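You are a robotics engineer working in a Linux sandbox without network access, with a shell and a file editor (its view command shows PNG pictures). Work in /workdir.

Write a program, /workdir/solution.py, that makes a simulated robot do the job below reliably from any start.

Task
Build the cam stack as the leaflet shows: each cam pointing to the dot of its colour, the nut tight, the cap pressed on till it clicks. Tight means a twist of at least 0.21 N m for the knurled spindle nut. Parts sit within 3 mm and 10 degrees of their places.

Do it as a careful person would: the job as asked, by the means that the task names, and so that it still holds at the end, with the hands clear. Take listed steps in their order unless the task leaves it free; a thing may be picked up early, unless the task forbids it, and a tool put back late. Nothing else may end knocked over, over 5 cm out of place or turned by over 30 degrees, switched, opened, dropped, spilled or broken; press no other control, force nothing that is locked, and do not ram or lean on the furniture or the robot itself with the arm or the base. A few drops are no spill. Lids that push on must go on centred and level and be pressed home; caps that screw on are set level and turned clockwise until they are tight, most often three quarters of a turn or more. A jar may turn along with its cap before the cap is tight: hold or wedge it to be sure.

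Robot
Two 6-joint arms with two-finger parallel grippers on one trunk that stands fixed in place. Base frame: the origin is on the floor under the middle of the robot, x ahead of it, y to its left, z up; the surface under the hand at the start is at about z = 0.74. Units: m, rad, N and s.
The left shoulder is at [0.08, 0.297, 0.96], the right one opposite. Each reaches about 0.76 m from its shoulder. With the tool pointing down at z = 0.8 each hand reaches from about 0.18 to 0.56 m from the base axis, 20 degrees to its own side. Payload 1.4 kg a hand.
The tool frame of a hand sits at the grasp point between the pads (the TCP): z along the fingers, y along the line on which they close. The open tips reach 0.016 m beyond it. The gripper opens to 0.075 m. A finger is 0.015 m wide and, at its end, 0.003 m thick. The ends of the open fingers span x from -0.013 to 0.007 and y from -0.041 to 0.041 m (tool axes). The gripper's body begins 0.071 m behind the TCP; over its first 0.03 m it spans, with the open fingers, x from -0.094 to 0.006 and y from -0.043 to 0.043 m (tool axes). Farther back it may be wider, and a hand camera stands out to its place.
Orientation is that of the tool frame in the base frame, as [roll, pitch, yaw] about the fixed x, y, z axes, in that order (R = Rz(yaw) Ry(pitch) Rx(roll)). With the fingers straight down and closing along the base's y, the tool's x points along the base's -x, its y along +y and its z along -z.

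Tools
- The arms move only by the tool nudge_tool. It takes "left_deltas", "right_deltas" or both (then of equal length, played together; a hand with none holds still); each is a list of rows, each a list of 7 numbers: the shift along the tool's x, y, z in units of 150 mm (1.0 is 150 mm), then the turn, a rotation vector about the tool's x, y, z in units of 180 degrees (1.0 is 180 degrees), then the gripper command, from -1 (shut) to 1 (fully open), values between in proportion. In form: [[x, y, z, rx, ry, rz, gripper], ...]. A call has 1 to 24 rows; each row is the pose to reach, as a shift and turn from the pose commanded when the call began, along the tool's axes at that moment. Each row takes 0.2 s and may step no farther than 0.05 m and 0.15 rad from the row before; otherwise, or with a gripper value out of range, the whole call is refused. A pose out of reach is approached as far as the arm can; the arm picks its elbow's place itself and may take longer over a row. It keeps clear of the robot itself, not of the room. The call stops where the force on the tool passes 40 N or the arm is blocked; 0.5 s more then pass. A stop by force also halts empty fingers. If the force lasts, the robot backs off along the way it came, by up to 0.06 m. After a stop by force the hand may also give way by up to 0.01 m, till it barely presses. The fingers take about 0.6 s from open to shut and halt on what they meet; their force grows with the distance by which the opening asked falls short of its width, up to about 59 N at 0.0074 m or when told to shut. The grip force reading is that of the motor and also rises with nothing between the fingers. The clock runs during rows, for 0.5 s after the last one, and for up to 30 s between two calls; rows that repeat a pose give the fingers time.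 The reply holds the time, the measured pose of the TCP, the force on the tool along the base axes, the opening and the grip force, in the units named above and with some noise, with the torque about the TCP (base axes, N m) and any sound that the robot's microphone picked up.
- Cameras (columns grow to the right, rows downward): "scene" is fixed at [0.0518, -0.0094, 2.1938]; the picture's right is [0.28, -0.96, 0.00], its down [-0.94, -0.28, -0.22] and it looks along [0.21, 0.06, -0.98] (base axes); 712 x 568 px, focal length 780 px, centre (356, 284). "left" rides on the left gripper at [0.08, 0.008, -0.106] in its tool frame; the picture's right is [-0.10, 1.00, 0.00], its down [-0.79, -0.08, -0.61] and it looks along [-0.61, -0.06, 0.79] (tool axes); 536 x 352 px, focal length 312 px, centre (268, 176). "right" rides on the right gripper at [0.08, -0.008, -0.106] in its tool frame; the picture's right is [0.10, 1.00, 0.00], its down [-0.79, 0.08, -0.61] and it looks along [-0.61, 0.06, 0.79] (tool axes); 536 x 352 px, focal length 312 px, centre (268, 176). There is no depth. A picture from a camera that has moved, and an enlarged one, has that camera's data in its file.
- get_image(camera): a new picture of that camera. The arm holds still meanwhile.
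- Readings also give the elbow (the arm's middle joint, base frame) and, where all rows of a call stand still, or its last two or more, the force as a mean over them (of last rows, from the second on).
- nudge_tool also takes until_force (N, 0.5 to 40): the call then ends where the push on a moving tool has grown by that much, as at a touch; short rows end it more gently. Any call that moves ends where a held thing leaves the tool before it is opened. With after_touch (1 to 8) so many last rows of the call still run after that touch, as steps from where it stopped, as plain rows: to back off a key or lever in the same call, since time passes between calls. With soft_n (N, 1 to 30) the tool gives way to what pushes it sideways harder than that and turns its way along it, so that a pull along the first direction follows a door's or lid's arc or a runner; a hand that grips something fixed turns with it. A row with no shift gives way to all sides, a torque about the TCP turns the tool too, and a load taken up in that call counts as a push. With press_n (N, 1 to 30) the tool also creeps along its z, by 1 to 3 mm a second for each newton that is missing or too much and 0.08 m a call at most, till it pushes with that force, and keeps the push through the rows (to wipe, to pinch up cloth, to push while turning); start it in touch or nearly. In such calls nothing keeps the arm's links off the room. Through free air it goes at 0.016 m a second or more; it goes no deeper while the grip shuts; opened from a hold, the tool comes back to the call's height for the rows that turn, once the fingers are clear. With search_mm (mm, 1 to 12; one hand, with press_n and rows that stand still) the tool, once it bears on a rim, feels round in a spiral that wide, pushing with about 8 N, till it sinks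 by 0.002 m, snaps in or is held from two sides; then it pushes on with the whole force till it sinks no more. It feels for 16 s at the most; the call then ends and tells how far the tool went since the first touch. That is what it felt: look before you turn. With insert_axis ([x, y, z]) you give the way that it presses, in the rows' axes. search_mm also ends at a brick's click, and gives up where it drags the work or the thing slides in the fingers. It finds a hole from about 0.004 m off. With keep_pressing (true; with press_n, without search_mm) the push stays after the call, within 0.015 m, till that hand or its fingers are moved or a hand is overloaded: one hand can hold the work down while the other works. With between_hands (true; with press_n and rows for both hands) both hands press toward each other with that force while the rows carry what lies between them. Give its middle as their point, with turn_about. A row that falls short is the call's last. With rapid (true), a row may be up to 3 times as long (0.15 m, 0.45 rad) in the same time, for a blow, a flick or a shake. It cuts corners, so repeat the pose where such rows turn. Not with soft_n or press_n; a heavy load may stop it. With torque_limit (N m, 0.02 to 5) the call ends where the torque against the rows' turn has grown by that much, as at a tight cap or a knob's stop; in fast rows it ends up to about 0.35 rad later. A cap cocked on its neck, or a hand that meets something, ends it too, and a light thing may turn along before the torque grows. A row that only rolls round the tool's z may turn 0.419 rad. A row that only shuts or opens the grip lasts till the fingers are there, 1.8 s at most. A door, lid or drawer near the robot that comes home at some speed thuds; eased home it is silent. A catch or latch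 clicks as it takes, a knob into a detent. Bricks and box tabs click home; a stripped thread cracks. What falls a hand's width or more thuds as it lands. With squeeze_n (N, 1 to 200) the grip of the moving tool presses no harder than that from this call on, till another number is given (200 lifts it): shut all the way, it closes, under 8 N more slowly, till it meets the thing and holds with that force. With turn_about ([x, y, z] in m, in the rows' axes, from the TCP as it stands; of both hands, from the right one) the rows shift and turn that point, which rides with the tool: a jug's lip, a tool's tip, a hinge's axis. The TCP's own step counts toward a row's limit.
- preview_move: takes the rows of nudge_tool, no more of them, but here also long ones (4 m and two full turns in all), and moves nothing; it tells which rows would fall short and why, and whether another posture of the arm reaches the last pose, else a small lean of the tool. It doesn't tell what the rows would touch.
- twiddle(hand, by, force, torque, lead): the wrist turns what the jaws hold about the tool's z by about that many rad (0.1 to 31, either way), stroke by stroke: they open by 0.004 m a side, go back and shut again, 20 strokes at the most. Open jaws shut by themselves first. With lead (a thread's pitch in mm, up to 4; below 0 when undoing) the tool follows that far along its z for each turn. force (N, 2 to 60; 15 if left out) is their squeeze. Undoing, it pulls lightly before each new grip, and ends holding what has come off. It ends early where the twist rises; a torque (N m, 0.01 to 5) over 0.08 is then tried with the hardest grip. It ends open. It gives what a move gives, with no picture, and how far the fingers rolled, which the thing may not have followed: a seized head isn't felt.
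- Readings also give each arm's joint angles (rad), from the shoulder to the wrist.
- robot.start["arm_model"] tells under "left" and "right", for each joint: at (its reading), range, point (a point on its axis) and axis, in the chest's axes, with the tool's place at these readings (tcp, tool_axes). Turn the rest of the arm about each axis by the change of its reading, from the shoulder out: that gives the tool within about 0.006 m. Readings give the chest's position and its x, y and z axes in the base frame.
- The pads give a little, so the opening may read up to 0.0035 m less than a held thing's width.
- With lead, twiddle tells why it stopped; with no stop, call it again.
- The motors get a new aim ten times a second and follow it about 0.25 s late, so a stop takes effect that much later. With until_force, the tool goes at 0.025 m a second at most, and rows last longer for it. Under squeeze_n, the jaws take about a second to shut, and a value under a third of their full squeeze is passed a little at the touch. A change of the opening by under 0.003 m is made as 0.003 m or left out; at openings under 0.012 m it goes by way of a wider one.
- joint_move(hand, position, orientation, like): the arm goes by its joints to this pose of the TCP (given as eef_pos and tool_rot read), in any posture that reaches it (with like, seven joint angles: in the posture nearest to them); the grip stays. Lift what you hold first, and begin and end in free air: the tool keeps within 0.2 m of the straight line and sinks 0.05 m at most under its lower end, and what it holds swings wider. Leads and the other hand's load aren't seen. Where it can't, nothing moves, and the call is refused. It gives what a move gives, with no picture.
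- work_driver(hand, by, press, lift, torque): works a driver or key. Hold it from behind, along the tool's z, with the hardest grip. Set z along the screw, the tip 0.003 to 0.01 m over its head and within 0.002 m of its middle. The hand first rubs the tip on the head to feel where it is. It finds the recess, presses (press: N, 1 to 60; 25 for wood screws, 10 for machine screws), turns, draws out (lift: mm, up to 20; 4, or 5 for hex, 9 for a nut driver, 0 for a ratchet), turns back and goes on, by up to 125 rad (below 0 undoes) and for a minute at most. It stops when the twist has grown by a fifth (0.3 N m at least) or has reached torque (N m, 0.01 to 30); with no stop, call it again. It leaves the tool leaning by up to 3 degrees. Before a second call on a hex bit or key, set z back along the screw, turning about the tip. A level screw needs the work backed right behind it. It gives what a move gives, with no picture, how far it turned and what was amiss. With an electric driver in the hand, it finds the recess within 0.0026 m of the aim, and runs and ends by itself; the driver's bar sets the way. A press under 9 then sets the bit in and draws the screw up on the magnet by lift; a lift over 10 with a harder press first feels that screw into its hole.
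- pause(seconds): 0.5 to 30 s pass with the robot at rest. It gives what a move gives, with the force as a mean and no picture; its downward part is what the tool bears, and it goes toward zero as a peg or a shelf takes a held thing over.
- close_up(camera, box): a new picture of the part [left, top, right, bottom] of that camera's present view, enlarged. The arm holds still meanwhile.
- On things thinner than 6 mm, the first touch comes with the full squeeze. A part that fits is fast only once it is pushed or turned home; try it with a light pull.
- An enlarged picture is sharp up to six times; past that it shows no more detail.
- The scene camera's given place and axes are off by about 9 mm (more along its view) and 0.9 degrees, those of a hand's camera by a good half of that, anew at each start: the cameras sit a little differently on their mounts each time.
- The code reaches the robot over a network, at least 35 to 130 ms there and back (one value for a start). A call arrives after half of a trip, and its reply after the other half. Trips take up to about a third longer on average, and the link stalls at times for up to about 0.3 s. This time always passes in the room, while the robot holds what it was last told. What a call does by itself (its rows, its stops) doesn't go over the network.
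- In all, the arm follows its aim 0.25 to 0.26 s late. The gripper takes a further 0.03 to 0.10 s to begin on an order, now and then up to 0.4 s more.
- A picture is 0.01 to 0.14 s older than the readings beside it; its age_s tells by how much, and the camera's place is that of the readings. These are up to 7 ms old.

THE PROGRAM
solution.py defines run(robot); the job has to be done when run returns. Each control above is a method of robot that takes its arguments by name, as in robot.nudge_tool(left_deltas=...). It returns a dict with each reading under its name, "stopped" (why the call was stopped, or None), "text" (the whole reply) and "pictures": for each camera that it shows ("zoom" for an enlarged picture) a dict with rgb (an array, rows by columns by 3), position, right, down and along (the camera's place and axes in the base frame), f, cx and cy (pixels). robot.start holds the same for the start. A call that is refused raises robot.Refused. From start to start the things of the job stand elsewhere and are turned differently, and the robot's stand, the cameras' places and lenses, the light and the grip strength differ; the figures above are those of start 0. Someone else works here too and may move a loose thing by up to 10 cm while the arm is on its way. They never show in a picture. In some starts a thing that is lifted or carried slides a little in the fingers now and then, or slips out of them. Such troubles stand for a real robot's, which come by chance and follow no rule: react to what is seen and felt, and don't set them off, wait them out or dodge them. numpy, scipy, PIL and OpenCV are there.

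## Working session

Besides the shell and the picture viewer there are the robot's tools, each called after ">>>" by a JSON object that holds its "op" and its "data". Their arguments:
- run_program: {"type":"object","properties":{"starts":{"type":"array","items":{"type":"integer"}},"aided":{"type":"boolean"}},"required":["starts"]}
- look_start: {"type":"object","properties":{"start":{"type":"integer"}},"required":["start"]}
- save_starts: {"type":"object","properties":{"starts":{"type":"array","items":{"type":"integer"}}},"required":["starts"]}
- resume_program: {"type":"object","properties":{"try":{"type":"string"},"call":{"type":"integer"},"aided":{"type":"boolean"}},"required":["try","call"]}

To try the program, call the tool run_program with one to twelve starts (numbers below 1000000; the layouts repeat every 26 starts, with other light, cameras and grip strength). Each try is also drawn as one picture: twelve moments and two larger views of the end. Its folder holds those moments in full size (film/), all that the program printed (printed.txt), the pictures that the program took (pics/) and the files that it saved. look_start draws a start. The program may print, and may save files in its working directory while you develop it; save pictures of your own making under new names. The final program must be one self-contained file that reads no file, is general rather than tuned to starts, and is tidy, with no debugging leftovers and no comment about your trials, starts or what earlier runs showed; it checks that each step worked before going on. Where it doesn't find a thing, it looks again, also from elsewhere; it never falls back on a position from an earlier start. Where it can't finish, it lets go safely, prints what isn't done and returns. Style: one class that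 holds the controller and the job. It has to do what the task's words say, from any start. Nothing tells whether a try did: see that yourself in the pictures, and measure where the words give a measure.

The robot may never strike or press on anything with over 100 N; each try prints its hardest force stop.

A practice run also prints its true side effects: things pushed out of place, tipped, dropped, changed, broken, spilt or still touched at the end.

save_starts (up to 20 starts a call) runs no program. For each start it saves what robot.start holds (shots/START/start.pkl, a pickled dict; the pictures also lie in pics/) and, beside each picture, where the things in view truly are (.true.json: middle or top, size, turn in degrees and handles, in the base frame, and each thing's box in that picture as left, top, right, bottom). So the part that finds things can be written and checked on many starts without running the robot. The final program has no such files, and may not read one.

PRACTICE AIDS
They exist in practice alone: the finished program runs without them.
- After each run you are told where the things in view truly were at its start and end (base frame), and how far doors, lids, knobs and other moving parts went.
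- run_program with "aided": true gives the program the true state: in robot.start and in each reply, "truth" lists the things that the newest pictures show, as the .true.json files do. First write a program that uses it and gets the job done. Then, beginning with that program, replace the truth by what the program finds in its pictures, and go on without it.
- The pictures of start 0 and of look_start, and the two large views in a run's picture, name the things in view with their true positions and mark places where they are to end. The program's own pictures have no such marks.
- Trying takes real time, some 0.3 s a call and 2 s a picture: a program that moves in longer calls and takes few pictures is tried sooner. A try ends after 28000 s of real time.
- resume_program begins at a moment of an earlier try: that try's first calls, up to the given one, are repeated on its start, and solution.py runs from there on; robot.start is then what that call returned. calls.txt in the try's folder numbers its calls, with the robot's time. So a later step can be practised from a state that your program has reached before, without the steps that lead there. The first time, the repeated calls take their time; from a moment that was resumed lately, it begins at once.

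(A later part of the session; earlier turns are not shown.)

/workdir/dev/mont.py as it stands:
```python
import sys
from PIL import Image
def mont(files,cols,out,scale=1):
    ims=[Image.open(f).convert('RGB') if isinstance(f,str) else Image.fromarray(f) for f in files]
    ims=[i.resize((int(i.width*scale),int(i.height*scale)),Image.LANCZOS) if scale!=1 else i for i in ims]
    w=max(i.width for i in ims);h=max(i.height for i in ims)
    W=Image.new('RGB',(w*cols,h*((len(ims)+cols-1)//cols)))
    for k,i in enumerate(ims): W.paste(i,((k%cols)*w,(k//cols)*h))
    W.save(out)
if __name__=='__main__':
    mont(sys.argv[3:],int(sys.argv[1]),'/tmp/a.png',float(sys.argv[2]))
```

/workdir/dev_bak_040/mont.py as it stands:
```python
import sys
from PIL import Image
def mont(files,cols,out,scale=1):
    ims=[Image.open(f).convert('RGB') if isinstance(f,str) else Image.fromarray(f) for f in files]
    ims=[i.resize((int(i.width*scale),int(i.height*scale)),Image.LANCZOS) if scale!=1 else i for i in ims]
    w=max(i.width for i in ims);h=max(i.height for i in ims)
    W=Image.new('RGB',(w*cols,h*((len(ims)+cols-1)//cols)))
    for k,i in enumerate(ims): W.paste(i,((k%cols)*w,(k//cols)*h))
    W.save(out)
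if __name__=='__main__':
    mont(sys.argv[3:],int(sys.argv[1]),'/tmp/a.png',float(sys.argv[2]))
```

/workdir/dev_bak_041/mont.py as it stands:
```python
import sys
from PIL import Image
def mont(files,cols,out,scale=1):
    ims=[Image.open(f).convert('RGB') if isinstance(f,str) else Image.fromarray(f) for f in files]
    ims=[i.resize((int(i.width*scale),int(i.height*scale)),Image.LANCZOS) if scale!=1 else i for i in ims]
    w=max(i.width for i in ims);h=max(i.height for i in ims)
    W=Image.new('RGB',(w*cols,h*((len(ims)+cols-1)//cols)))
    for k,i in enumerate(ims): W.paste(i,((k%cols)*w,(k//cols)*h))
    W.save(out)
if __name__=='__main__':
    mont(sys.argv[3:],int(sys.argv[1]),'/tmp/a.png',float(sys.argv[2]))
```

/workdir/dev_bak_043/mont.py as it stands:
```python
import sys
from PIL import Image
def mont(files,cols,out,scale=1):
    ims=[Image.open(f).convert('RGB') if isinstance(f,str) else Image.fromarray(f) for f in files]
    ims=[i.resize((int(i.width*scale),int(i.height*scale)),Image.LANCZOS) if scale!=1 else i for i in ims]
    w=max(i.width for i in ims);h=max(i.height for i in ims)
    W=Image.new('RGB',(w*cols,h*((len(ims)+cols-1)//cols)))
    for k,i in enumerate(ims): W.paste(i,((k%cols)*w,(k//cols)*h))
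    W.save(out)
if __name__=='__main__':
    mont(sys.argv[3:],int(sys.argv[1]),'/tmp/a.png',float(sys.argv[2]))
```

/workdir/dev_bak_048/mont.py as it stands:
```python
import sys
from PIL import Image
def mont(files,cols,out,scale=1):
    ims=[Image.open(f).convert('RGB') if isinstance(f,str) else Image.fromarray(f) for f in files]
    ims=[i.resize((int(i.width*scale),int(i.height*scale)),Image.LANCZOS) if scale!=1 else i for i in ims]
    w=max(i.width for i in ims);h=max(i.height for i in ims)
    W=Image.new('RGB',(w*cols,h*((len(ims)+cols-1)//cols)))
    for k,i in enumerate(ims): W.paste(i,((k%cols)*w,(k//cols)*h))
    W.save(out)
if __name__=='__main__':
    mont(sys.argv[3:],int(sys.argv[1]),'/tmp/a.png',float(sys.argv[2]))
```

```bash
cd /workdir/dev && wc -l job.py g.py v1.py v2.py v3.py m1.py && sed -n 1,420p job.py
```

```text
   588 job.py
   411 g.py
   176 v1.py
   122 v2.py
   370 v3.py
   202 m1.py
  1869 total

    # ------------------------------------------------------------ handling parts

    def draw_back(self, arm, targets):
        """Leaves a tight place along the first of these straight ways that is within reach."""
        for target in targets:
            if self.line(arm, target) is not None:
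                return self.glide(arm, target)
        return False

    def rise(self, arm, height):
        tool = self.tool(arm)
        home = unit((SHOULDER * [1, arm.sign, 1] - tool[:3, 3]) * [1, 1, 0])
        ways = [height * (UP + share * home) for share in (0, 0.15, 0.5, 1)]
        return self.draw_back(arm, [frame(tool[:3, 3] + way, tool[:3, :3]) for way in ways])

    def check_stand(self, arm, swing=0.0):
        """Takes a look at the whole stand, and searches the table if it has gone."""
        self.take_turn(arm)
        seen = self.face(arm, self.stand[:3, 3] + 0.03 * UP, 0.27, swing) and self.see_stand(arm)
        if not (seen or self.study_stand(arm, self.scan(arm))):
            raise Trouble('the stand is not to be seen')

    def bring_stand(self):
        """Slides the stand to where both hands can reach down over its spindle."""
        for _ in range(5):
            goal = self.plan_drag()
            if goal is None:
                break
            arm = self.plan_tow(goal)[0]
            self.check_stand(arm)
            goal = self.plan_drag()
            if goal is not None:
                self.tow(arm, *self.plan_tow(goal, arm)[1:])
                self.check_stand(arm)
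        self.berth = self.stand[:2, 3]

    def tow(self, arm, entry, start, end):
        """Grips the spindle from the side and slides the stand along, unless it has been moved meanwhile."""
        stand = self.stand
        arm.opening = 0.045
        self.travel(arm, self.solve(arm, entry))
        if not self.track_stand(self.look(arm)) or np.linalg.norm(gap(self.stand, stand)[:2]) > 0.01:
            return
        self.glide(arm, self.stand @ inverse(stand) @ start)
        self.set_grip(arm, 0)
        if arm.width > 0.008:
            before = self.tool(arm)
            self.glide(arm, end, 0.008)
            self.follow(arm, [arm.joints])
            self.errors[-3:-1] += (self.tool(arm) - before)[:2, 3]
        self.forget([-3, -2, -1], [0.01, 0.01, 0.15])
        self.set_grip(arm, 0.045)
        self.draw_back(arm, [frame(self.tool(arm)[:3, 3] + entry[:3, 3] - start[:3, 3], self.tool(arm)[:3, :3])])
        arm.opening = OPEN

    def settle(self, view, part):
        """Learns the hand's height from a part that rests on the table or a board, and notes where the part is."""
        axis = part.found.pose[:3, 2]
        if abs(axis[2]) > np.cos(LEAST_LEAN):
            part.found.pose = frame(part.found.pose[:3, 3], turn_onto(axis, np.sign(axis[2]) * UP) @ part.found.pose[:3, :3])
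        lowest = apply(part.found.pose, part.kind.shape.points)[:, 2].min()
        expected = raised(part.found.pose, apply(part.pose, part.kind.shape.points)[:, 2].min() - lowest)
        self.learn(view, part.found, 'table', expected, np.array([1, 1, 0.0005, 1, 1, 1]))
        part.pose = part.guesses[part.kind.name].pose = self.set_down(view, part.kind, part.found.pose)

    def fit_boards(self, view, place):
        """Corrects where the boards near the place are, from their edges in the view."""
        belief = certainty(0.006, 0.006, 1e-4, 1e-4, 1e-4, 0.015)
        shifts = sorted(itertools.product(np.arange(-2, 3) * 0.01, repeat=2), key=np.linalg.norm)
        for k, board in enumerate(self.boards):
            for shift in shifts if self.distances(place, [(board, BOARD)]) < 0.06 else []:
                guess = board @ frame([*shift, 0])
                found = self.fit([view], self.board, guess, (view.f / 32, view.f / 50, 5, 3, 2), prior=(guess, belief))
                if found.score > 0.5 and found.info[0, 0] + found.info[1, 1] > 0.0005 ** -2:
                    self.boards[k] = found.pose
                    break

    def inspect(self, arm, part):
        """Takes a near look at a listed part and lists what is really there."""
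        view = self.look(arm)
        self.fit_boards(view, self.middle(part))
        self.parts = [other for other in self.parts if other is not part]
        seen = self.identify(view, self.middle(part), self.kinds, 0.02)
        if seen.merit > (0.32 if seen.kind is part.kind is self.kinds['cap'] else 0.42):
            self.settle(view, seen)
            self.note_part(seen)
            return seen
        self.look_around(arm, self.middle(part))
        return None

    def visit(self, part, swing=0.0):
        """Brings the camera of the nearer arm to the part. Returns that arm."""
        arm = self.arms[int(part.pose[1, 3] < 0)]
        self.take_turn(arm)
        self.face(arm, self.middle(part), 0.2, swing)
        return arm

    def wanted(self):
        """The listed part to take next; of like parts the one nearest to the stand."""
        names = ORDER[len(self.stacked):]
        parts = [part for name, part in zip(names, self.allot()) if name == names[0] and part is not None]
        return min(parts, key=lambda part: np.linalg.norm(part.pose[:3, 3] - self.stand[:3, 3]), default=None)

    def hunt(self):
        """Looks for the next part among the doubtful entries of the list, and then all over the table."""
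        for afresh in (False, True):
            if afresh:
                self.survey()
            allotted = self.allot()
            doubtful = [part for part in self.parts if not any(part is other for other in allotted)]
            for part in sorted(doubtful, key=lambda part: -part.merit)[:3]:
                if self.wanted() is None:
                    self.inspect(self.visit(part), part)
            if self.wanted() is not None:
                return self.wanted()
        raise Trouble('the %s is not to be seen' % ORDER[len(self.stacked)])

    def choose_way(self, part, present, stuck):
        """A roomy grasp if there is one and it has not failed, else a slide into the open, else a close grasp."""
        plan = self.plan_pick(part, present)
        if plan is None or stuck:
            plan = self.plan_nudge(part, present) or plan
        return plan or self.plan_pick(part, present, 0.002) or self.plan_pick(part, present, 0.004)

    def fetch(self):
        """Finds the next part and picks it up; one that the fingers cannot get at is first slid into the open."""
        arm, seen, misses, looks = None, None, 0, 0
        for attempt in range(12):
            part = self.wanted() or self.hunt()
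            plan = self.choose_way(part, arm if part is seen else None, misses >= 2 or looks > 5)
            if plan is None:
                arm = self.visit(part, (attempt % 3 - 1) * 45 * DEG)
            else:
                settled = np.linalg.norm((plan.hover - plan.arm.joints) * LEVERS) < 0.1 or plan.arm is arm and looks > 3
                arm = plan.arm
                arm.opening = plan.opening
                self.take_turn(arm)
                self.travel(arm, plan.hover)
                if part is seen and settled:
                    if plan.slide is not None:
                        self.nudge(part, plan)
                    elif self.pick(part, plan):
                        return
                    misses, looks = misses + 1 if plan.slide is None else 0, 0
            seen, looks = self.inspect(arm, part), looks + 1
        raise Trouble('the %s could not be picked up' % ORDER[len(self.stacked)])

    def look_closely(self, arm, kind, pose):
        return self.look(arm, apply(pose, kind.shape.points[::9]), 22)

    def refit(self, view, kind, pose, prior=ROUGH_PRIOR):
        """Fits a part that is near the pose, and searches more widely if it does not fit well there."""
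        screens = [(self.board, board) for board in self.boards if apply(pose, kind.shape.points)[:, 2].min() < TABLE + BOARD[2]]
        found = self.fit([view], kind.shape, pose, (10, 7, 5, 3, 2, 1.5, 1.2), screens, (pose, prior))
        if found.score < 0.62:
            other = self.search(view, kind, apply(pose, kind.shape.middle), lying=view.arm.held is None)
            if other.score * other.merit > found.score + 0.05:
                return other
        return found

    def close_in(self, part, plan):
        """Goes halfway down to the part and measures it again. Tells whether it was there."""
        self.glide(plan.arm, self.backed(plan.pose, HALFWAY))
        view = self.look_closely(plan.arm, part.kind, part.pose)
        part.found = self.refit(view, part.kind, part.pose)
        if part.found.score > 0.35 and self.unchecked:
            part.pose = part.found.pose
        elif part.found.score > 0.35:
            self.settle(view, part)
        return part.found.score > 0.35

    def ease_to(self, arm, pose):
        """Brings the fingers exactly to a pose close above the table. Tells whether nothing stood in their way."""
        self.glide(arm, self.backed(pose, 0.005), 0.012)
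        if self.tool(arm)[2, 3] > pose[2, 3] + 0.012:
            return False
        self.trim(arm, self.backed(pose, 0.005), PAD, np.array([0.001, 0.001, 0.002, 0.03, 0.03, 0.04]), 2)
        return self.glide(arm, pose, 0.008)

    def centre_pads(self, arm, pose):
        """Trims the pads into their place beside a part. Tells whether they are near enough to it to shut."""
        self.trim(arm, pose, PAD, np.array([0.0012, 0.0012, 0.0008, 0.04, 0.04, 0.05]), 2)
        return np.linalg.norm(apply(self.tool(arm), PAD) - apply(pose, PAD)) < 0.005

    def nudge(self, part, plan):
        """Hooks the part with the shut fingertips and slides it along."""
        arm, place = plan.arm, part.pose[:3, 3]
        if self.close_in(part, plan):
            pose = frame(plan.pose[:3, 3] + part.pose[:3, 3] - place, plan.pose[:3, :3])
            self.set_grip(arm, 0)
            if self.ease_to(arm, pose):
                self.glide(arm, frame(pose[:3, 3] + plan.slide, pose[:3, :3]), 0.006)
                part.pose = frame(part.pose[:3, 3] + plan.slide, part.pose[:3, :3])
            self.unhook(arm)
        self.draw_back(arm, [self.backed(self.tool(arm), 0.04), self.backed(self.tool(arm), 0.02)])
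        self.set_grip(arm, plan.opening)

    def unhook(self, arm):
        """Lifts the shut fingertips off a part. One that clings to them stalls their opening, and comes off as they shut."""
        for lift in (0.012, 0.005, 0.005, 0.005, 0.005):
            self.draw_back(arm, [self.backed(self.tool(arm), lift)])
            self.set_grip(arm, 0.018)
            if arm.width > 0.015:
                return
            self.set_grip(arm, 0)
        raise Trouble('a part clings to the fingers')

    def replan(self, part, plan):
        """The grasp fitted to the part as last seen: square to it if that can be done, else turned as it was planned."""
        turn, planned = (part.pose[:3, :3].T @ pose[:3, :3] for pose in (self.tool(plan.arm), plan.pose))
        square = turn_onto(turn[:, 1], turn[:, 1] * (UP if self.pinched(turn.T) else 1 - UP)) @ turn
        turns = [square, planned] if angle_between(square[:, 1], planned[:, 1]) < 8 * DEG else [square]
        plans = (self.snug(plan.arm, part, turn, plan.leeway + more, HALFWAY) for turn in turns for more in (0, 0.001))
        return next(filter(None, plans), None)

    def pick(self, part, plan):
        """Goes down to the part, grips it and lifts it. Tells whether the hand holds it."""
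        arm, hover = plan.arm, self.backed(plan.pose, APPROACH)
        plan = self.close_in(part, plan) and self.replan(part, plan)
        if plan and self.ease_to(arm, plan.pose) and self.centre_pads(arm, plan.pose):
            self.set_grip(arm, 0)
            if abs(arm.width + 0.001 - plan.span) < 0.005:
                return self.lift(arm, part, plan.span)
            self.set_grip(arm, plan.opening)
        self.draw_back(arm, [hover, self.backed(self.tool(arm), 0.03)])
        return False

    def lift(self, arm, part, span):
        """Lifts the gripped part, and puts it back if it hangs at the very edge of the pads. Tells whether it was kept."""
        tool, kind = self.tool(arm), part.kind
        grasp = inverse(tool) @ part.pose
        grasp[1, 3] = 0
        held = Record(kind=kind, span=span, grasp=self.face_up(kind, grasp), name=ORDER[len(self.stacked)], tint=part.tint)
        arm.held = held
        self.parts = [other for other in self.parts if other is not part]
        self.rise(arm, APPROACH)
        if self.measure_held(arm) and not self.unchecked and self.fumbles < 2:
            if self.cover(apply(held.grasp, self.contact(kind, held.grasp[:3, :3].T)[0])) < 0.15:
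                self.fumbles += 1
                self.put_down(arm, raised(tool, 0.002), part.pose)
        return arm.held is not None

    def measure_held(self, arm, view=None):
        """Measures how the part sits in the fingers."""
        held = arm.held
        if arm.width < held.span / 2:
            raise Trouble('the %s slipped out' % held.name)
        if self.pinched(held.grasp):
            return False
        view = view or self.look_closely(arm, held.kind, self.tool(arm) @ held.grasp)
        tool = self.tool(arm, view.joints)
        axes = np.kron(np.eye(2), tool[:3, :3])
        found = self.refit(view, held.kind, tool @ held.grasp, axes @ certainty(0.003, 0.002, 0.003, 0.03, 0.2, 0.2) @ axes.T)
        if found.score > 0.3:
            held.grasp = self.face_up(held.kind, inverse(tool) @ found.pose)
        return found.score > 0.3

    def let_go(self, arm):
        self.follow(arm, [arm.joints])
        self.set_grip(arm, arm.width + GAPE + 0.002)
        arm.held = None

    def put_down(self, arm, pose, rest):
        """Lowers the hand to the pose and leaves its part there, to come to rest as given."""
        self.glide(arm, raised(pose, 0.008), 0.015)
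        self.glide(arm, raised(pose, -0.001), 0.005)
        part = Record(kind=arm.held.kind, pose=rest, merit=1.0, tint=arm.held.tint)
        self.let_go(arm)
        self.note_part(Record(**vars(part), guesses={part.kind.name: part}))
        self.draw_back(arm, [self.backed(self.tool(arm), APPROACH)])

    def stage(self, arm):
        """Sets the held part down on a free spot, from where it can be gripped better."""
        pose, rest = self.plan_stage(arm)
        self.travel(arm, self.solve(arm, raised(pose, APPROACH)))
        self.put_down(arm, pose, rest)

    # ------------------------------------------------------------------ stacking

    def line_up(self, arm, azimuth, height, allowed, offset):
        """Brings the held part onto the spindle's axis at the height, by sight. Returns the tool's pose for that."""
        kind, seat = self.seat()
        for _ in range(4):
            held = self.tool(arm) @ arm.held.grasp
            spindle = apply(self.stand, [[0, 0, PIN_TOP], [0, 0, min(seat[2, 3], 0.08)]])
            view = self.look(arm, np.r_[apply(held, kind.shape.points[::9]), spindle], 18)
            if not (self.measure_held(arm, view) and self.track_stand(view)):
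                raise Trouble('the %s or the spindle is not where it should be' % arm.held.name)
            grasp = arm.held.grasp
            yaw = heading(seat[:3, 0]) if kind.keyed else azimuth - heading(grasp[1, :3])
            target = self.over_stand(grasp, yaw + offset[2], height)
            target[:2, 3] += target[:2, :2] @ offset[:2]
            error = gap(target @ grasp, self.tool(arm) @ grasp)
            if np.abs(error / allowed).max() > 3:
                self.glide(arm, target, 0.01)
            self.trim(arm, target, grasp[:3, 3], allowed, 8)
            if np.linalg.norm(error[:3]) < 0.015 and np.linalg.norm(error[3:]) < 0.08:
                break
        return target

    def height_on_stand(self, arm):
        return (self.tool(arm) @ arm.held.grasp)[2, 3] - TABLE

    def slide_to(self, arm, pose, height):
        """Moves the held part along the spindle to the height, keeping the pose otherwise. Returns the height reached."""
        self.glide(arm, raised(pose, TABLE + height - (pose @ arm.held.grasp)[2, 3]), 0.006, free=False)
        return self.height_on_stand(arm)

    def slip_over(self, arm, azimuth, ledge, allowed):
        """Eases the held part past a ledge of the spindle, lining it up anew each time that it catches."""
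        level = ledge + arm.held.kind.half
        for offset in RETRIES:
            pose = self.line_up(arm, azimuth, level + 0.0035, allowed, offset)
            if self.slide_to(arm, pose, level - 0.009) < level - 0.0042:
                return pose
            self.slide_to(arm, pose, level + 0.006)
        raise Trouble('the %s does not go onto the spindle' % arm.held.name)

    def place(self, arm, yaw):
        """Guides the held part over the pin and down the spindle as far as the hand can go."""
        kind = arm.held.kind
        azimuth = yaw + heading(arm.held.grasp[1, :3])
        self.travel(arm, self.solve(arm, self.over_stand(arm.held.grasp, yaw, PIN_TOP + kind.half + HOVER)))
        fine = np.array([0.0007, 0.0007, 0.0018, 0.02, 0.02, 0.015 if kind.keyed else 0.1])
        if kind.name in ('cam', 'ring'):
            self.slide_to(arm, self.slip_over(arm, azimuth, PIN_TOP, 2 * fine), HEX_TOP + kind.half + 0.005)
        pose = self.slip_over(arm, azimuth, HEX_TOP if kind.name in ('cam', 'ring') else PIN_TOP, fine)
        self.slide_to(arm, pose, THREAD_TOP + kind.half if kind.name == 'nut' else self.lowest(arm.held.grasp))

    def sight_height(self, arm, heights):
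        """Looks for the next part on the spindle near each of the heights. Returns its pose on the stand, or None."""
        kind, seat = self.seat()
        poses = [self.stand @ raised(seat, height - seat[2, 3]) for height in heights]
        view = self.look(arm, np.vstack([apply(pose, kind.shape.points[::9]) for pose in poses]), 22)
        belief = certainty(0.0007, 0.0007, 0.003, 0.03, 0.03, 0.1)
        found = max((self.fit([view], kind.shape, pose, (6, 4, 3, 2, 1.5), [(self.assembly, self.stand)], (pose, belief))
                     for pose in poses), key=lambda found: found.score)
        return inverse(self.stand) @ found.pose if found.score > 0.36 else None

    def find_on_spindle(self, arm):
        """Where the next part is on the stand, be it in its place or higher up, or None."""
        kind, seat = self.seat()
        ledge = LEDGES[kind.name] + kind.half
        ladder = np.r_[np.arange(seat[2, 3], ledge, 0.005), ledge]
        for swing in (0, 45 * DEG, -45 * DEG):
            self.check_stand(arm, swing)
            for heights in [ladder] if kind.name in ('nut', 'cap') else [ladder[:1], ladder]:
                pose = self.sight_height(arm, heights)
                if pose is not None:
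                    return pose
        return None

    def in_place(self, pose):
        kind, seat = self.seat()
        error = np.abs(gap(seat, pose))
        return error[:3].max() < 0.003 and (error[5] < 10 * DEG or not kind.keyed)

    def add_to_assembly(self):
        kind, seat = self.seat()
        self.stacked.append((kind, seat))
        self.unchecked, self.fumbles = False, 0
        whole, part, turn = self.assembly, kind.shape, int(round(heading(seat[:3, 0]) / DEG))
        outer = np.linalg.norm(part.points[:, :2], axis=1) > 0.9 * kind.radius
        added = dict(points=apply(seat, part.points), length=part.length, trust=part.trust, creased=part.creased,
                     **{name: getattr(part, name) @ seat[:3, :3].T for name in ('tangents', 'left', 'right')})
        for name, values in added.items():
            setattr(whole, name, np.concatenate([getattr(whole, name), values[outer]]))
        for low, high, _, rim in part.slabs:
            whole.slabs.append((low + seat[2, 3], high + seat[2, 3], np.full(360, -1), np.roll(rim, turn)))

    def take_off(self, arm, pose):
        """Lifts a part that has not gone home off the spindle."""
        part = Record(kind=self.seat()[0], pose=self.stand @ pose, tint=None)
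        plan = self.plan_pick(part, arm)
        if plan is None:
            raise Trouble('the %s cannot be taken off the spindle' % ORDER[len(self.stacked)])
        self.take_turn(plan.arm)
        plan.arm.opening = plan.opening
        self.travel(plan.arm, plan.hover)
        self.pick(part, plan)

    # ------------------------------------------------------------ the nut and the cap

    def upright(self, arm, height, swing=0.0, lean=None):
        """The tool over the spindle with its fingertips at the height, swung round from the way its arm points."""
        rotation = aimed(heading(self.stand[:3, 3] - SHOULDER * [1, arm.sign, 1]) + swing, arm.lean if lean is None else lean)
        return frame(self.stand[:3, 3] + height * UP - rotation @ TIP, rotation)

    def straddle(self, height, radius):
        """Brings a hand down round the spindle, open and as upright as its reach allows. Returns its arm."""
        def cost(arm, lean, height, swings):
            poses = [self.upright(arm, height, swing, lean) for swing in swings]
            return (lean / 0.3) ** 2 + max(self.strain(arm, self.solve(arm, pose)) for pose in poses)

        leans = np.arange(0, 31, 3) * DEG
        arm, lean = min(itertools.product(self.arms, leans[:8]), key=lambda option: cost(*option, height, (-SWING, 0, SWING)))
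        above = min(leans[leans >= lean], key=lambda lean: cost(arm, lean, PIN_TOP + 0.025, [0]))
        if np.isinf(cost(arm, above, PIN_TOP + 0.025, [0]) + cost(arm, lean, height, (-SWING, 0, SWING))):
            raise Trouble('the stand is out of reach')
        self.take_turn(arm)
        arm.opening, arm.lean = 2 * radius + GAPE + 0.002, lean
        self.travel(arm, self.solve(arm, self.upright(arm, PIN_TOP + 0.025, 0, above)))
        if not self.track_stand(self.look_at_stand(arm, self.stand)):
            raise Trouble('the stand has been moved')
        self.glide(arm, self.upright(arm, height), 0.012)
        return arm

    def swivel(self, arm, height, swing, free=False):
        """Swings the upright hand round the spindle. Returns the twist that it then bears, clockwise."""
        start = spin_of(self.tool(arm)[:3, :3] @ self.upright(arm, height)[:3, :3].T)[2]
        swings = np.linspace(start, swing, int(abs(swing - start) / 0.07) + 2)[1:]
        path = self.solve_all(arm, [self.upright(arm, height, swing) for swing in swings], 0.0)
        if path is None or not self.follow(arm, path, 0.036, free):
            raise Trouble('the hand cannot turn the nut')
        return self.reply[arm.name + '_moment'][2]

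    def take_nut(self, arm, height, swing, look):
        """Grips the nut afresh, at this swing of the hand. Returns the height of its middle."""
        kind = self.kinds['nut']
```

```bash
cd /workdir/dev && sed -n 420,600p job.py; cat end.py
```

```text
        kind = self.kinds['nut']
        if arm.opening < 2 * kind.radius:
            self.set_grip(arm, 2 * kind.radius + GAPE + 0.002)
        self.swivel(arm, height, swing, True)
        self.jostle(0.03)
        if look:
            if not self.see_stand(arm):
                raise Trouble('the stand is not where it should be')
            pose = self.sight_height(arm, [height])
            height = height if pose is None else pose[2, 3]
        self.trim(arm, self.upright(arm, height, swing), PAD, np.array([0.002, 0.002, 0.0013, 0.03, 0.03, 0.2]), 3)
        self.set_grip(arm, 0)
        if abs(arm.width + 0.001 - 2 * kind.radius) > 0.002:
            raise Trouble('the fingers missed the nut')
        return height

    def run_down(self, arm, height):
        """Turns the nut on, stroke by stroke, until it meets the stack. Returns the height of its middle."""
        home = self.seat()[1][2, 3]
        for stroke in range(30):
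            height = self.take_nut(arm, height, SWING, stroke % 4 == 0)
            for swing in np.linspace(SWING, -SWING, 2 if height > home + 1.6 * PITCH else 7)[1:]:
                twist = self.swivel(arm, height, swing)
                if twist > np.median(self.idle) + 0.08 and height < home + 2.5 * PITCH:
                    return height
                self.idle.append(twist)
            height = max(height - PITCH * SWING / np.pi, home - 0.001)
        raise Trouble('the nut does not run down')

    def tighten(self, arm, height):
        """Turns the nut in small steps while pressing the stand onto the table. Returns the twist that it reached."""
        self.take_nut(arm, height, 30 * DEG, False)
        self.press(arm, HOLD_DOWN)
        twists = []
        for swing in np.arange(26, -40, -4) * DEG:
            twists.append(self.swivel(arm, height, swing) - np.median(self.idle))
            if twists[-1] > TWIST:
                break
            if sum(twist > 0.6 * TWIST for twist in twists) in (5, 8):
                self.press(arm, arm.push + 3)
        self.press(arm, 0)
        return max(twists)

    def screw_nut(self, height):
        """Screws the nut down from this height and tightens it."""
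        arm = self.straddle(height, self.kinds['nut'].radius)
        twist = self.tighten(arm, self.run_down(arm, height))
        self.withdraw(arm)
        self.jostle(0.1)
        self.check_stand(arm)
        return twist > 0.85 * TWIST

    def withdraw(self, arm):
        """Lets go of what is on the spindle and rises clear of the pin."""
        self.let_go(arm)
        self.jostle(0.015)
        self.rise(arm, TABLE + PIN_TOP + 0.045 - self.tool(arm)[2, 3])
        arm.opening = OPEN

    def press_cap(self, arm):
        """Pushes the held cap down harder and harder until it clicks."""
        self.sounds = ''
        for force in range(6, 34, 4):
            self.press(arm, force)
            if 'snap' in self.sounds and force > 12:
                break
        self.press(arm, 0)
        self.clicked = 'snap' in self.sounds

    # ------------------------------------------------------------------- the job

    def deliver(self, arm):
        """Puts the held part on the spindle, or sets it down for a better grip."""
        cost, yaw = self.plan_place(arm, arm.held.grasp, 0.06)
        if cost > REGRASP:
            return self.stage(arm)
        self.unchecked = True
        self.place(arm, yaw)
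        if arm.held.name == 'cap':
            self.press_cap(arm)
        self.withdraw(arm)

    def check_step(self, arm):
        """Looks where the part has come to rest, and finishes the step or takes the part off again."""
        kind = self.seat()[0]
        if self.clicked:
            return self.add_to_assembly()
        pose = self.find_on_spindle(arm)
        if pose is None:
            self.unchecked = False
            self.look_around(arm, self.stand[:3, 3])
            raise Trouble('the %s is not on the spindle' % kind.name)
        if kind.name == 'nut' and pose[2, 3] < THREAD_TOP + kind.half + 0.004:
            if not self.screw_nut(pose[2, 3]):
                raise Trouble('the nut is not tight')
        elif not self.in_place(pose):
            self.take_off(arm, pose)
            raise Trouble('the %s did not go home' % kind.name)
        self.add_to_assembly()

    def advance(self):
        """Takes the job one move further."""
        if self.hand.held is not None:
            self.deliver(self.hand)
        elif self.unchecked:
            self.check_step(self.hand)
        else:
            if np.linalg.norm(self.stand[:2, 3] - self.berth) > 0.02:
                self.bring_stand()
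            self.fetch()

    def look_around(self, arm, place):
        """Lists the parts that lie near the place."""
        arm.opening = OPEN
        for swing in (-35 * DEG, 35 * DEG):
            if self.face(arm, place, 0.32, swing):
                self.list_parts([self.look(arm)])

    def get_clear(self, arm):
        """After a setback: eases off, keeps hold of what is still in the fingers, and rises into free air."""
        self.press(arm, 0)
        if arm.held is not None and arm.width < arm.held.span / 2:
            arm.held, self.lost = None, self.tool(arm)[:3, 3] * [1, 1, 0] + TABLE * UP
        if arm.held is None and arm.opening < arm.width + 0.004:
            self.set_grip(arm, arm.width + GAPE)
        place = self.tool(arm)[:3, 3]
        above = PIN_TOP + 0.045 if np.linalg.norm((place - self.stand[:3, 3])[:2]) < 0.04 else 0.08
        if place[2] < TABLE + above:
            self.rise(arm, TABLE + above - place[2])

    def recover(self):
        """Takes stock after a setback: where the stand is, and where a part that slipped out has fallen."""
        self.get_clear(self.hand)
        if self.bare is None:
            return self.survey()
        self.check_stand(self.hand)
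        if self.hand.held is not None:
            self.measure_held(self.hand)
        if self.lost is not None:
            self.look_around(self.hand, self.lost)
            self.lost = None

    def finish(self):
        """Sets down whatever is still held and takes both hands away."""
        self.get_clear(self.hand)
        if self.hand.held is not None:
            self.stage(self.hand)
        for arm in self.arms:
            arm.opening = OPEN
            self.park(arm)

    def attempt(self, action):
        """Runs the action and tells whether it went through."""
        try:
            action()
        except Exception as trouble:
            print('Setback: %s.' % trouble)
            return False
        return True

    def run(self):
        sound, setbacks, moves = self.attempt(self.survey), 0, {}
        while len(self.stacked) < len(ORDER) and setbacks < SETBACKS and moves.setdefault(len(self.stacked), 0) < MOVES:
            moves[len(self.stacked)] += 1
            setbacks += not sound
            sound = self.attempt(self.advance if sound else self.recover)
        self.attempt(self.finish)
        left = ORDER[len(self.stacked):]
        print('Not done: %s.' % ', '.join(left) if left else 'The cam stack is built.')


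def run(robot):
    CamStacker(robot).run()
```

```bash
cd /workdir/dev && ls ../runs/049_start193/ | grep -E "^d0(34|35|39|40|45|51|52|53)" ; python3 mont.py 3 1 ../runs/049_start193/d0343_ident.jpg ../runs/049_start193/d0347_ident.jpg ../runs/049_start193/d0453_ident.jpg ../runs/049_start193/d0519_ident.jpg ../runs/049_start193/d0531_ident.jpg ../runs/049_start193/d0564_ident.jpg
```

```text
d0340_seat.jpg
d0343_ident.jpg
d0345_ident.jpg
d0347_ident.jpg
d0390_stand.jpg
d0392_stand.jpg
d0395_ident.jpg
d0397_ident.jpg
d0399_ident.jpg
d0405_ident.jpg
d0450_stand.jpg
d0453_ident.jpg
d0455_ident.jpg
d0457_ident.jpg
d0511_ident.jpg
d0513_ident.jpg
d0515_ident.jpg
d0517_ident.jpg
d0519_ident.jpg
d0521_ident.jpg
d0524_refit.jpg
d0527_ident.jpg
d0529_ident.jpg
d0531_ident.jpg
d0534_refit.jpg
```

View /tmp/a.png

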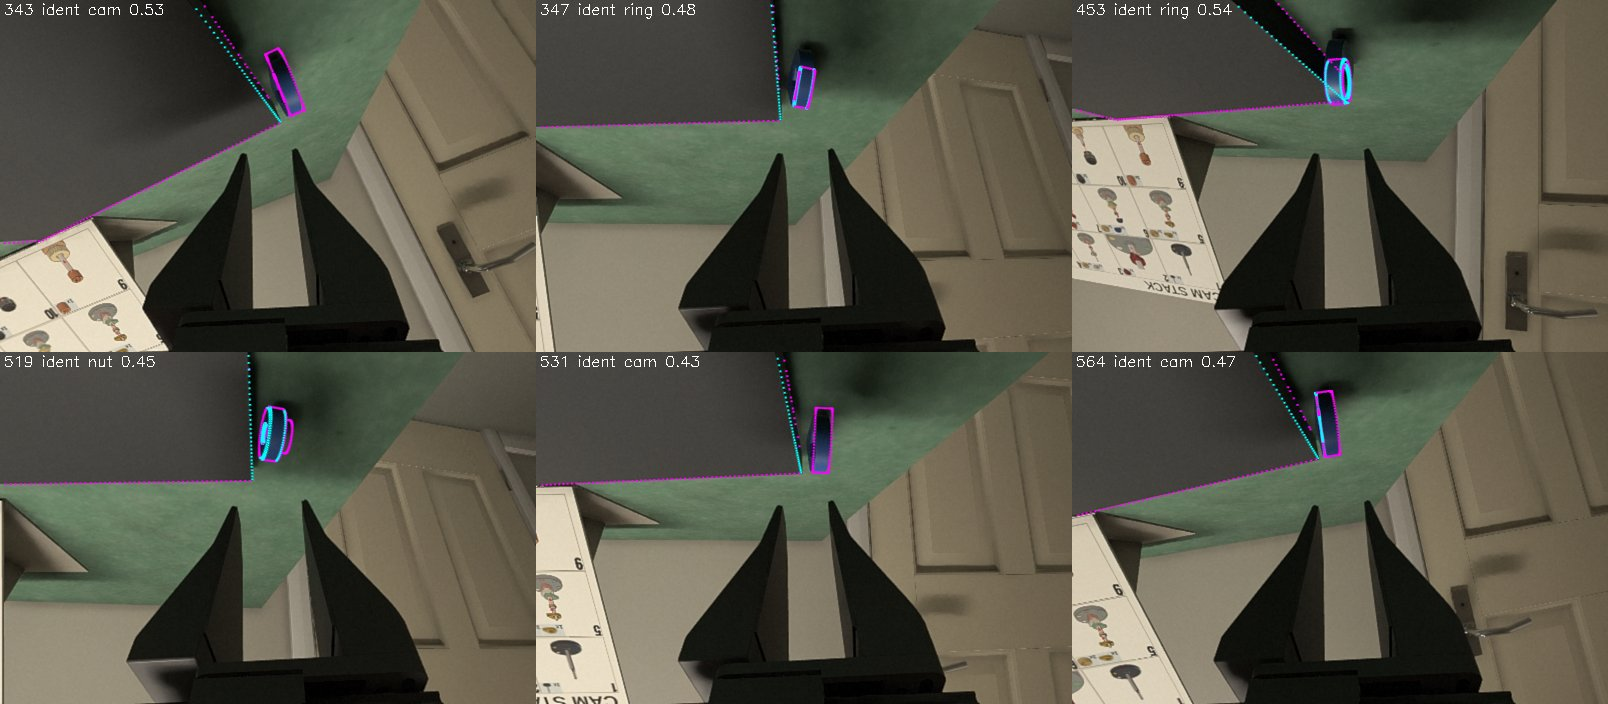

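```bash
cd /workdir/dev && grep -n "def " v2.py v3.py v1.py | cut -c1-140; sed -n '/def tint_of/,/def note_part/p' v2.py v3.py | head -190
```

```text
v2.py:2:    def edge_maps(image):
v2.py:23:    def slide(maps, pixels, normals, span):
v2.py:31:    def make_templates(self, shape, views):
v2.py:49:    def patch(self, view, point, scale, half):
v2.py:63:    def steadiness(pose):
v2.py:68:    def search(self, view, kind, point, slack=0.007, lying=True):
v2.py:107:    def make_kinds(self):
v3.py:5:    def stand(self):
v3.py:8:    def forget(self, indices, spread):
v3.py:13:    def jostle(self, turn):
v3.py:17:    def loosen(self, arm, turned):
v3.py:25:    def sensitivity(self, view, place, target):
v3.py:38:    def learn(self, view, found, target, expected=None, loose=np.zeros(6)):
v3.py:60:    def refresh(self, view):
v3.py:64:    def look(self, arm, points=None, pad=12):
v3.py:86:    def mask_hand(self, view):
v3.py:99:    def calibrate_camera(self, arm, views):
v3.py:122:    def chroma(colours):
v3.py:126:    def from_above(self, view, image, places, height):
v3.py:131:    def spot_stand(self, view):
v3.py:163:    def screens(self, arm):
v3.py:169:    def look_at_stand(self, arm, pose):
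v3.py:173:    def track_stand(self, view, pose=None):
v3.py:197:    def sight_stand(self, arm):
v3.py:204:    def map_table(self, views):
v3.py:230:    def silhouette(self, view, points, grow=0):
v3.py:238:    def blobs(self, view):
v3.py:276:    def overhang(self, place):
v3.py:280:    def set_down(self, view, kind, pose):
v3.py:289:    def identify(self, view, point, names, slack, pixels=None):
v3.py:306:    def colour_match(name, tint):
v3.py:315:    def tint_of(self, view, kind, pose):
v3.py:328:    def middle(part):
v3.py:331:    def note_part(self, part):
v3.py:335:    def overlap(self, part, other):
v3.py:339:    def list_parts(self, views):
v3.py:357:    def allot(self):
v1.py:4:    def lathe(profile, angles=None, closed=True, spacing=1.0, faint=()):
v1.py:25:    def shape(edges, slabs):
v1.py:37:    def hexagon(flats, angles):
v1.py:41:    def teardrop(base, nose, tip, angles):
v1.py:48:    def hidden(points, eye, bodies):
v1.py:72:    def visible(self, shape, pose, eye, others=()):
v1.py:84:    def make_view(picture, pose):
v1.py:92:    def project(view, points):
v1.py:97:    def ray(view, pixels):
v1.py:101:    def on_plane(self, view, pixels, height):
v1.py:105:    def outline(self, view, shape, pose, index):
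v1.py:122:    def contrast(view, pixels, normals, span):
v1.py:134:    def edge_offsets(self, view, pixels, normals, sigma):
v1.py:145:    def fit(self, views, shape, pose, sigmas=(8, 5, 3, 2, 1.5, 1.2), others=(), prior=None):
    def tint_of(self, view, kind, pose):
        """The colour of the more vivid of the surfaces that a part shows, leaving out those that glare if it can."""
        points = kind.shape.points[self.visible(kind.shape, pose, view.pose[:3, 3])[0]]
        points = points[np.linalg.norm(points[:, :2], axis=1) > 0.9 * kind.radius] * [0.8, 0.8, 1]
        pixels = np.clip(np.rint(self.project(view, apply(pose, points))).astype(int), 0, view.size - 1)
        colours = view.smooth[pixels[:, 1], pixels[:, 0]]
        matt = colours.max(axis=1) < 248
        colours = colours[matt] if matt.mean() > 0.03 else colours
        tints = self.chroma(colours[colours.max(axis=1) >= 0.6 * np.percentile(colours.max(axis=1), 80)]) - view.arm.cast
        strength = np.linalg.norm(tints, axis=1)
        return np.median(tints[strength >= np.percentile(strength, 30)], axis=0)

    @staticmethod
    def middle(part):
        return apply(part.pose, part.kind.shape.middle)

    def note_part(self, part):
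```

```bash
cd /workdir/dev && cat consts.py rp.py
```

```text
# The arm: links in m, and how far friction holds each joint behind its aim, in rad.
SHOULDER = np.array([0.06, 0.3, 0.96])
TURRET = np.array([0.02, 0.0, 0.0])
UPPER_ARM = np.array([0.0, 0.0, 0.264])
FOREARM = np.array([0.245, 0.0, 0.06])
WRIST = np.array([0.0, 0.0, -0.074])
HAND = np.array([0.044, 0.0, 0.1663])
STRAIGHT_ELBOW = 0.42
DEAD_BAND = np.array([8, 21, 15, 14, 9.5, 12]) * 1e-3
LEAST_STEP = np.array([3, 5, 5, 5, 3, 4]) * 1e-3
SCATTER = np.array([2, 3, 3, 2.5, 2, 2]) * 1e-3
STIFFNESS = np.array([80, 80, 80, 10, 10, 10])
PLAY = 0.003

# The robot's own body, with a margin: its trunk, its shoulders and its mast, as (pose, half sizes).
BODY = [(frame(), (0.182, 0.49, 0.88)), (frame([0.06, 0.3, 0]), (0.08, 1.01)), (frame([0.06, -0.3, 0]), (0.08, 1.01)),
        (frame([-0.05, 0, 0]), (0.06, 3))]

# Travel: how far each joint moves the hand, ways to raise it, its resting place, and where it looks (reach, bearing).
LEVERS = np.array([0.45, 0.45, 0.35, 0.25, 0.18, 0.1])
LIFTS = np.array([[0, -back, fold, pitch, 0, 0] for back, fold, pitch in (
    (0, 0, 0), (0.2, 0, 0), (0.45, 0, 0), (0.25, 0, 0.25), (0.5, 0, 0.3), (0.6, 0.3, 0.1), (1.0, 0.4, 0.1), (0.1, -0.25, 0.2))])
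REST = np.array([0.24, 0.44, 0.99])
SCAN = ((0.22, 25), (0.34, 20), (0.45, 15), (0.56, 10), (0.58, -20), (0.47, -25), (0.36, -32), (0.25, -35))

# The gripper, in tool axes: a finger's outline as the hand camera sees it, its cross-sections in mm
# (z, back edge, thickness), and the middle of its tip.
OPEN = 0.075
FINGER = np.array([[7.2, 18.5, -39], [7.2, 13.1, -26], [7.2, 7.6, -13], [7.2, 5.3, -1], [7, 2.7, 14.3], [5.7, 2.1, 16.3],
                   [5.7, 0.3, 16.3], [-4.3, 0.3, 16.3], [-13.3, 0.3, 7], [-19.5, 0.3, -1], [-26.1, 0.3, -13],
                   [-33.9, 0.3, -26]]) * MM
FIN = ((15, -5.6, 2.5), (12, -8.5, 3), (9, -11.4, 3.6), (5.5, -14.8, 4.2), (1.5, -18.6, 5), (-3.5, -23.2, 5.8),
       (-9, -28, 7), (-16, -34, 9), (-25, -42, 12.5), (-36, -58, 17), (-48, -92, 21))
PAD = np.array([0.001, 0.0, 0.0108])
TIP = np.array([0.0007, 0.0, 0.0163])

# The kit: heights on the stand above its foot, its dots counter-clockwise, and the leaflet's order.
TABLE = 0.74
BOARD = np.array([0.13, 0.1, 0.009])
STAND_RADIUS = 0.0535
DECK, STEP, HEX_TOP, THREAD_TOP, PIN_TOP = 0.0197, 0.0246, 0.1215, 0.132, 0.172
CAP_DEPTH = 0.016
DOTS = ('yellow', 'white', 'orange', 'green', 'blue', 'red')
DOT_PLACES = np.array([[0.0426 * np.cos(k * 60 * DEG), 0.0426 * np.sin(k * 60 * DEG), DECK] for k in range(6)])
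ORDER = ('red', 'ring', 'white', 'ring', 'green', 'ring', 'yellow', 'ring', 'blue', 'ring', 'orange', 'nut', 'sleeve', 'cap')

# Where each kind of part can come to rest short of its place.
LEDGES = dict(cam=HEX_TOP, ring=HEX_TOP, nut=THREAD_TOP, sleeve=PIN_TOP - 0.001, cap=PIN_TOP - 0.002)

# The nut: its thread, half a stroke of the hand, the twist aimed at, and the push that keeps the stand from turning.
PITCH = 0.0015
SWING = 65 * DEG
TWIST = 0.31
HOLD_DOWN = 12

# The cams' hues, and the table's tint, by which each camera's colour cast is judged.
HUES = dict(red=-22 * DEG, orange=2 * DEG, yellow=26 * DEG, green=102 * DEG, blue=180 * DEG)
TABLE_TINT = np.array([0.03, 0.17])

# The map of the table, how far a first guess of a part's pose is trusted, and the least tilt of a part that leans on a thing.
CELL = 0.004
GRID = np.dstack(np.mgrid[0.1:0.9:CELL, -0.72:0.72:CELL])
ROUGH_PRIOR = certainty(0.008, 0.008, 0.008, 0.3, 0.3, 0.3)
LEAST_LEAN = 13 * DEG
WAYS = np.array([np.cos(np.arange(12) * 15 * DEG), np.sin(np.arange(12) * 15 * DEG)])
FIT_NOISE = np.array([0.0004] * 3 + [0.003] * 3)

# Grasps: places on the pads for the middle of a part, the play of the open fingers, the last straight move to a part and
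# where it halts for a look, the last straight move to the pin, and what it costs to set a part down and pick it up again.
SEATS = np.array([[x, 0, z] for x in np.arange(-5, 6, 2) for z in np.arange(7, 15.1, 0.5)]) * MM
GAPE = 0.012
APPROACH, HALFWAY = 0.055, 0.022
HOVER = 0.014
REGRASP = 4.0

# How far the towed stand falls short of the hand's aim, and how far a part is slid to get at it.
TOW_LAG = 0.01
NUDGE = 0.035

# Where a part catches on the spindle: the shifts along the tool's x and y, and the turns, with which to try again.
RETRIES = np.array([(0, 0, 0), (0, 0, 0), (1.3, 0, 2), (-1.3, 0, -2), (0, 1.2, -2), (0, -1.2, 2),
                    (2.6, 0, 0), (-2.6, 0, 0)]) * [MM, MM, DEG]

# When to give up: after so many setbacks in all, or so many moves on one step of the leaflet.
SETBACKS = 30
MOVES = 40

Trouble = RuntimeError

"""replay helpers: a checkpoint with a fake robot that serves the pictures of a call"""
from off import *
from PIL import Image
import off
class Fake:
    def __init__(s,folder): s.folder=folder; s.call=None
    def pic(s,camera):
        calls=[int(l.split()[0]) for l in open(s.folder+'/calls.txt') if 'image' in l or 'close_up' in l]
        f=sorted(glob.glob(s.folder+'/pics/*.png'),key=lambda f:int(os.path.basename(f).split('_')[0]))[3:][calls.index(s.call)]
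        j=json.load(open(f[:-4]+'.json')); j['rgb']=np.asarray(Image.open(f).convert('RGB')); return j
    def get_image(s,camera): return dict(pictures={camera:s.pic(camera)})
    def close_up(s,camera,box): return dict(pictures={'zoom':s.pic(camera)})
def ck(folder,call):
    folder='/workdir/runs/'+folder
    f=[f for f in sorted(glob.glob(folder+'/ck_*')) if int(f.split('ck_')[1][:4])<=call][-1]
    J=CamStacker.__new__(CamStacker); vars(J).update(pickle.load(open(f,'rb')))
    if off.KINDS is None: off.KINDS=J.make_kinds()
    for k,n in zip(J.kinds.values(),off.KINDS.values()): vars(k).update(vars(n))
    J.robot=Fake(folder); J.board=J.board_shape(); vars(J).setdefault('surveys',1); vars(J).setdefault('fumbles',0); return J
def view_at(J,call,arm,width=None):
    arm=J.arms[arm=='right']; J.robot.call=call; pic=J.robot.pic(arm.name)
    e=J.errors.copy(); J.errors[:]=0
    arm.joints=J.solve(arm,J.read_camera(pic)@inverse(arm.mount),-1); J.errors=e
    if width is not None: arm.width=width
    return J.look(arm)
def show(ims,cols=3):
    ims=list(ims)+[np.zeros_like(ims[0])]*(-len(ims)%cols)
    Image.fromarray(np.vstack([np.hstack(ims[k:k+cols]) for k in range(0,len(ims),cols)])).save('/tmp/a.png')
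```

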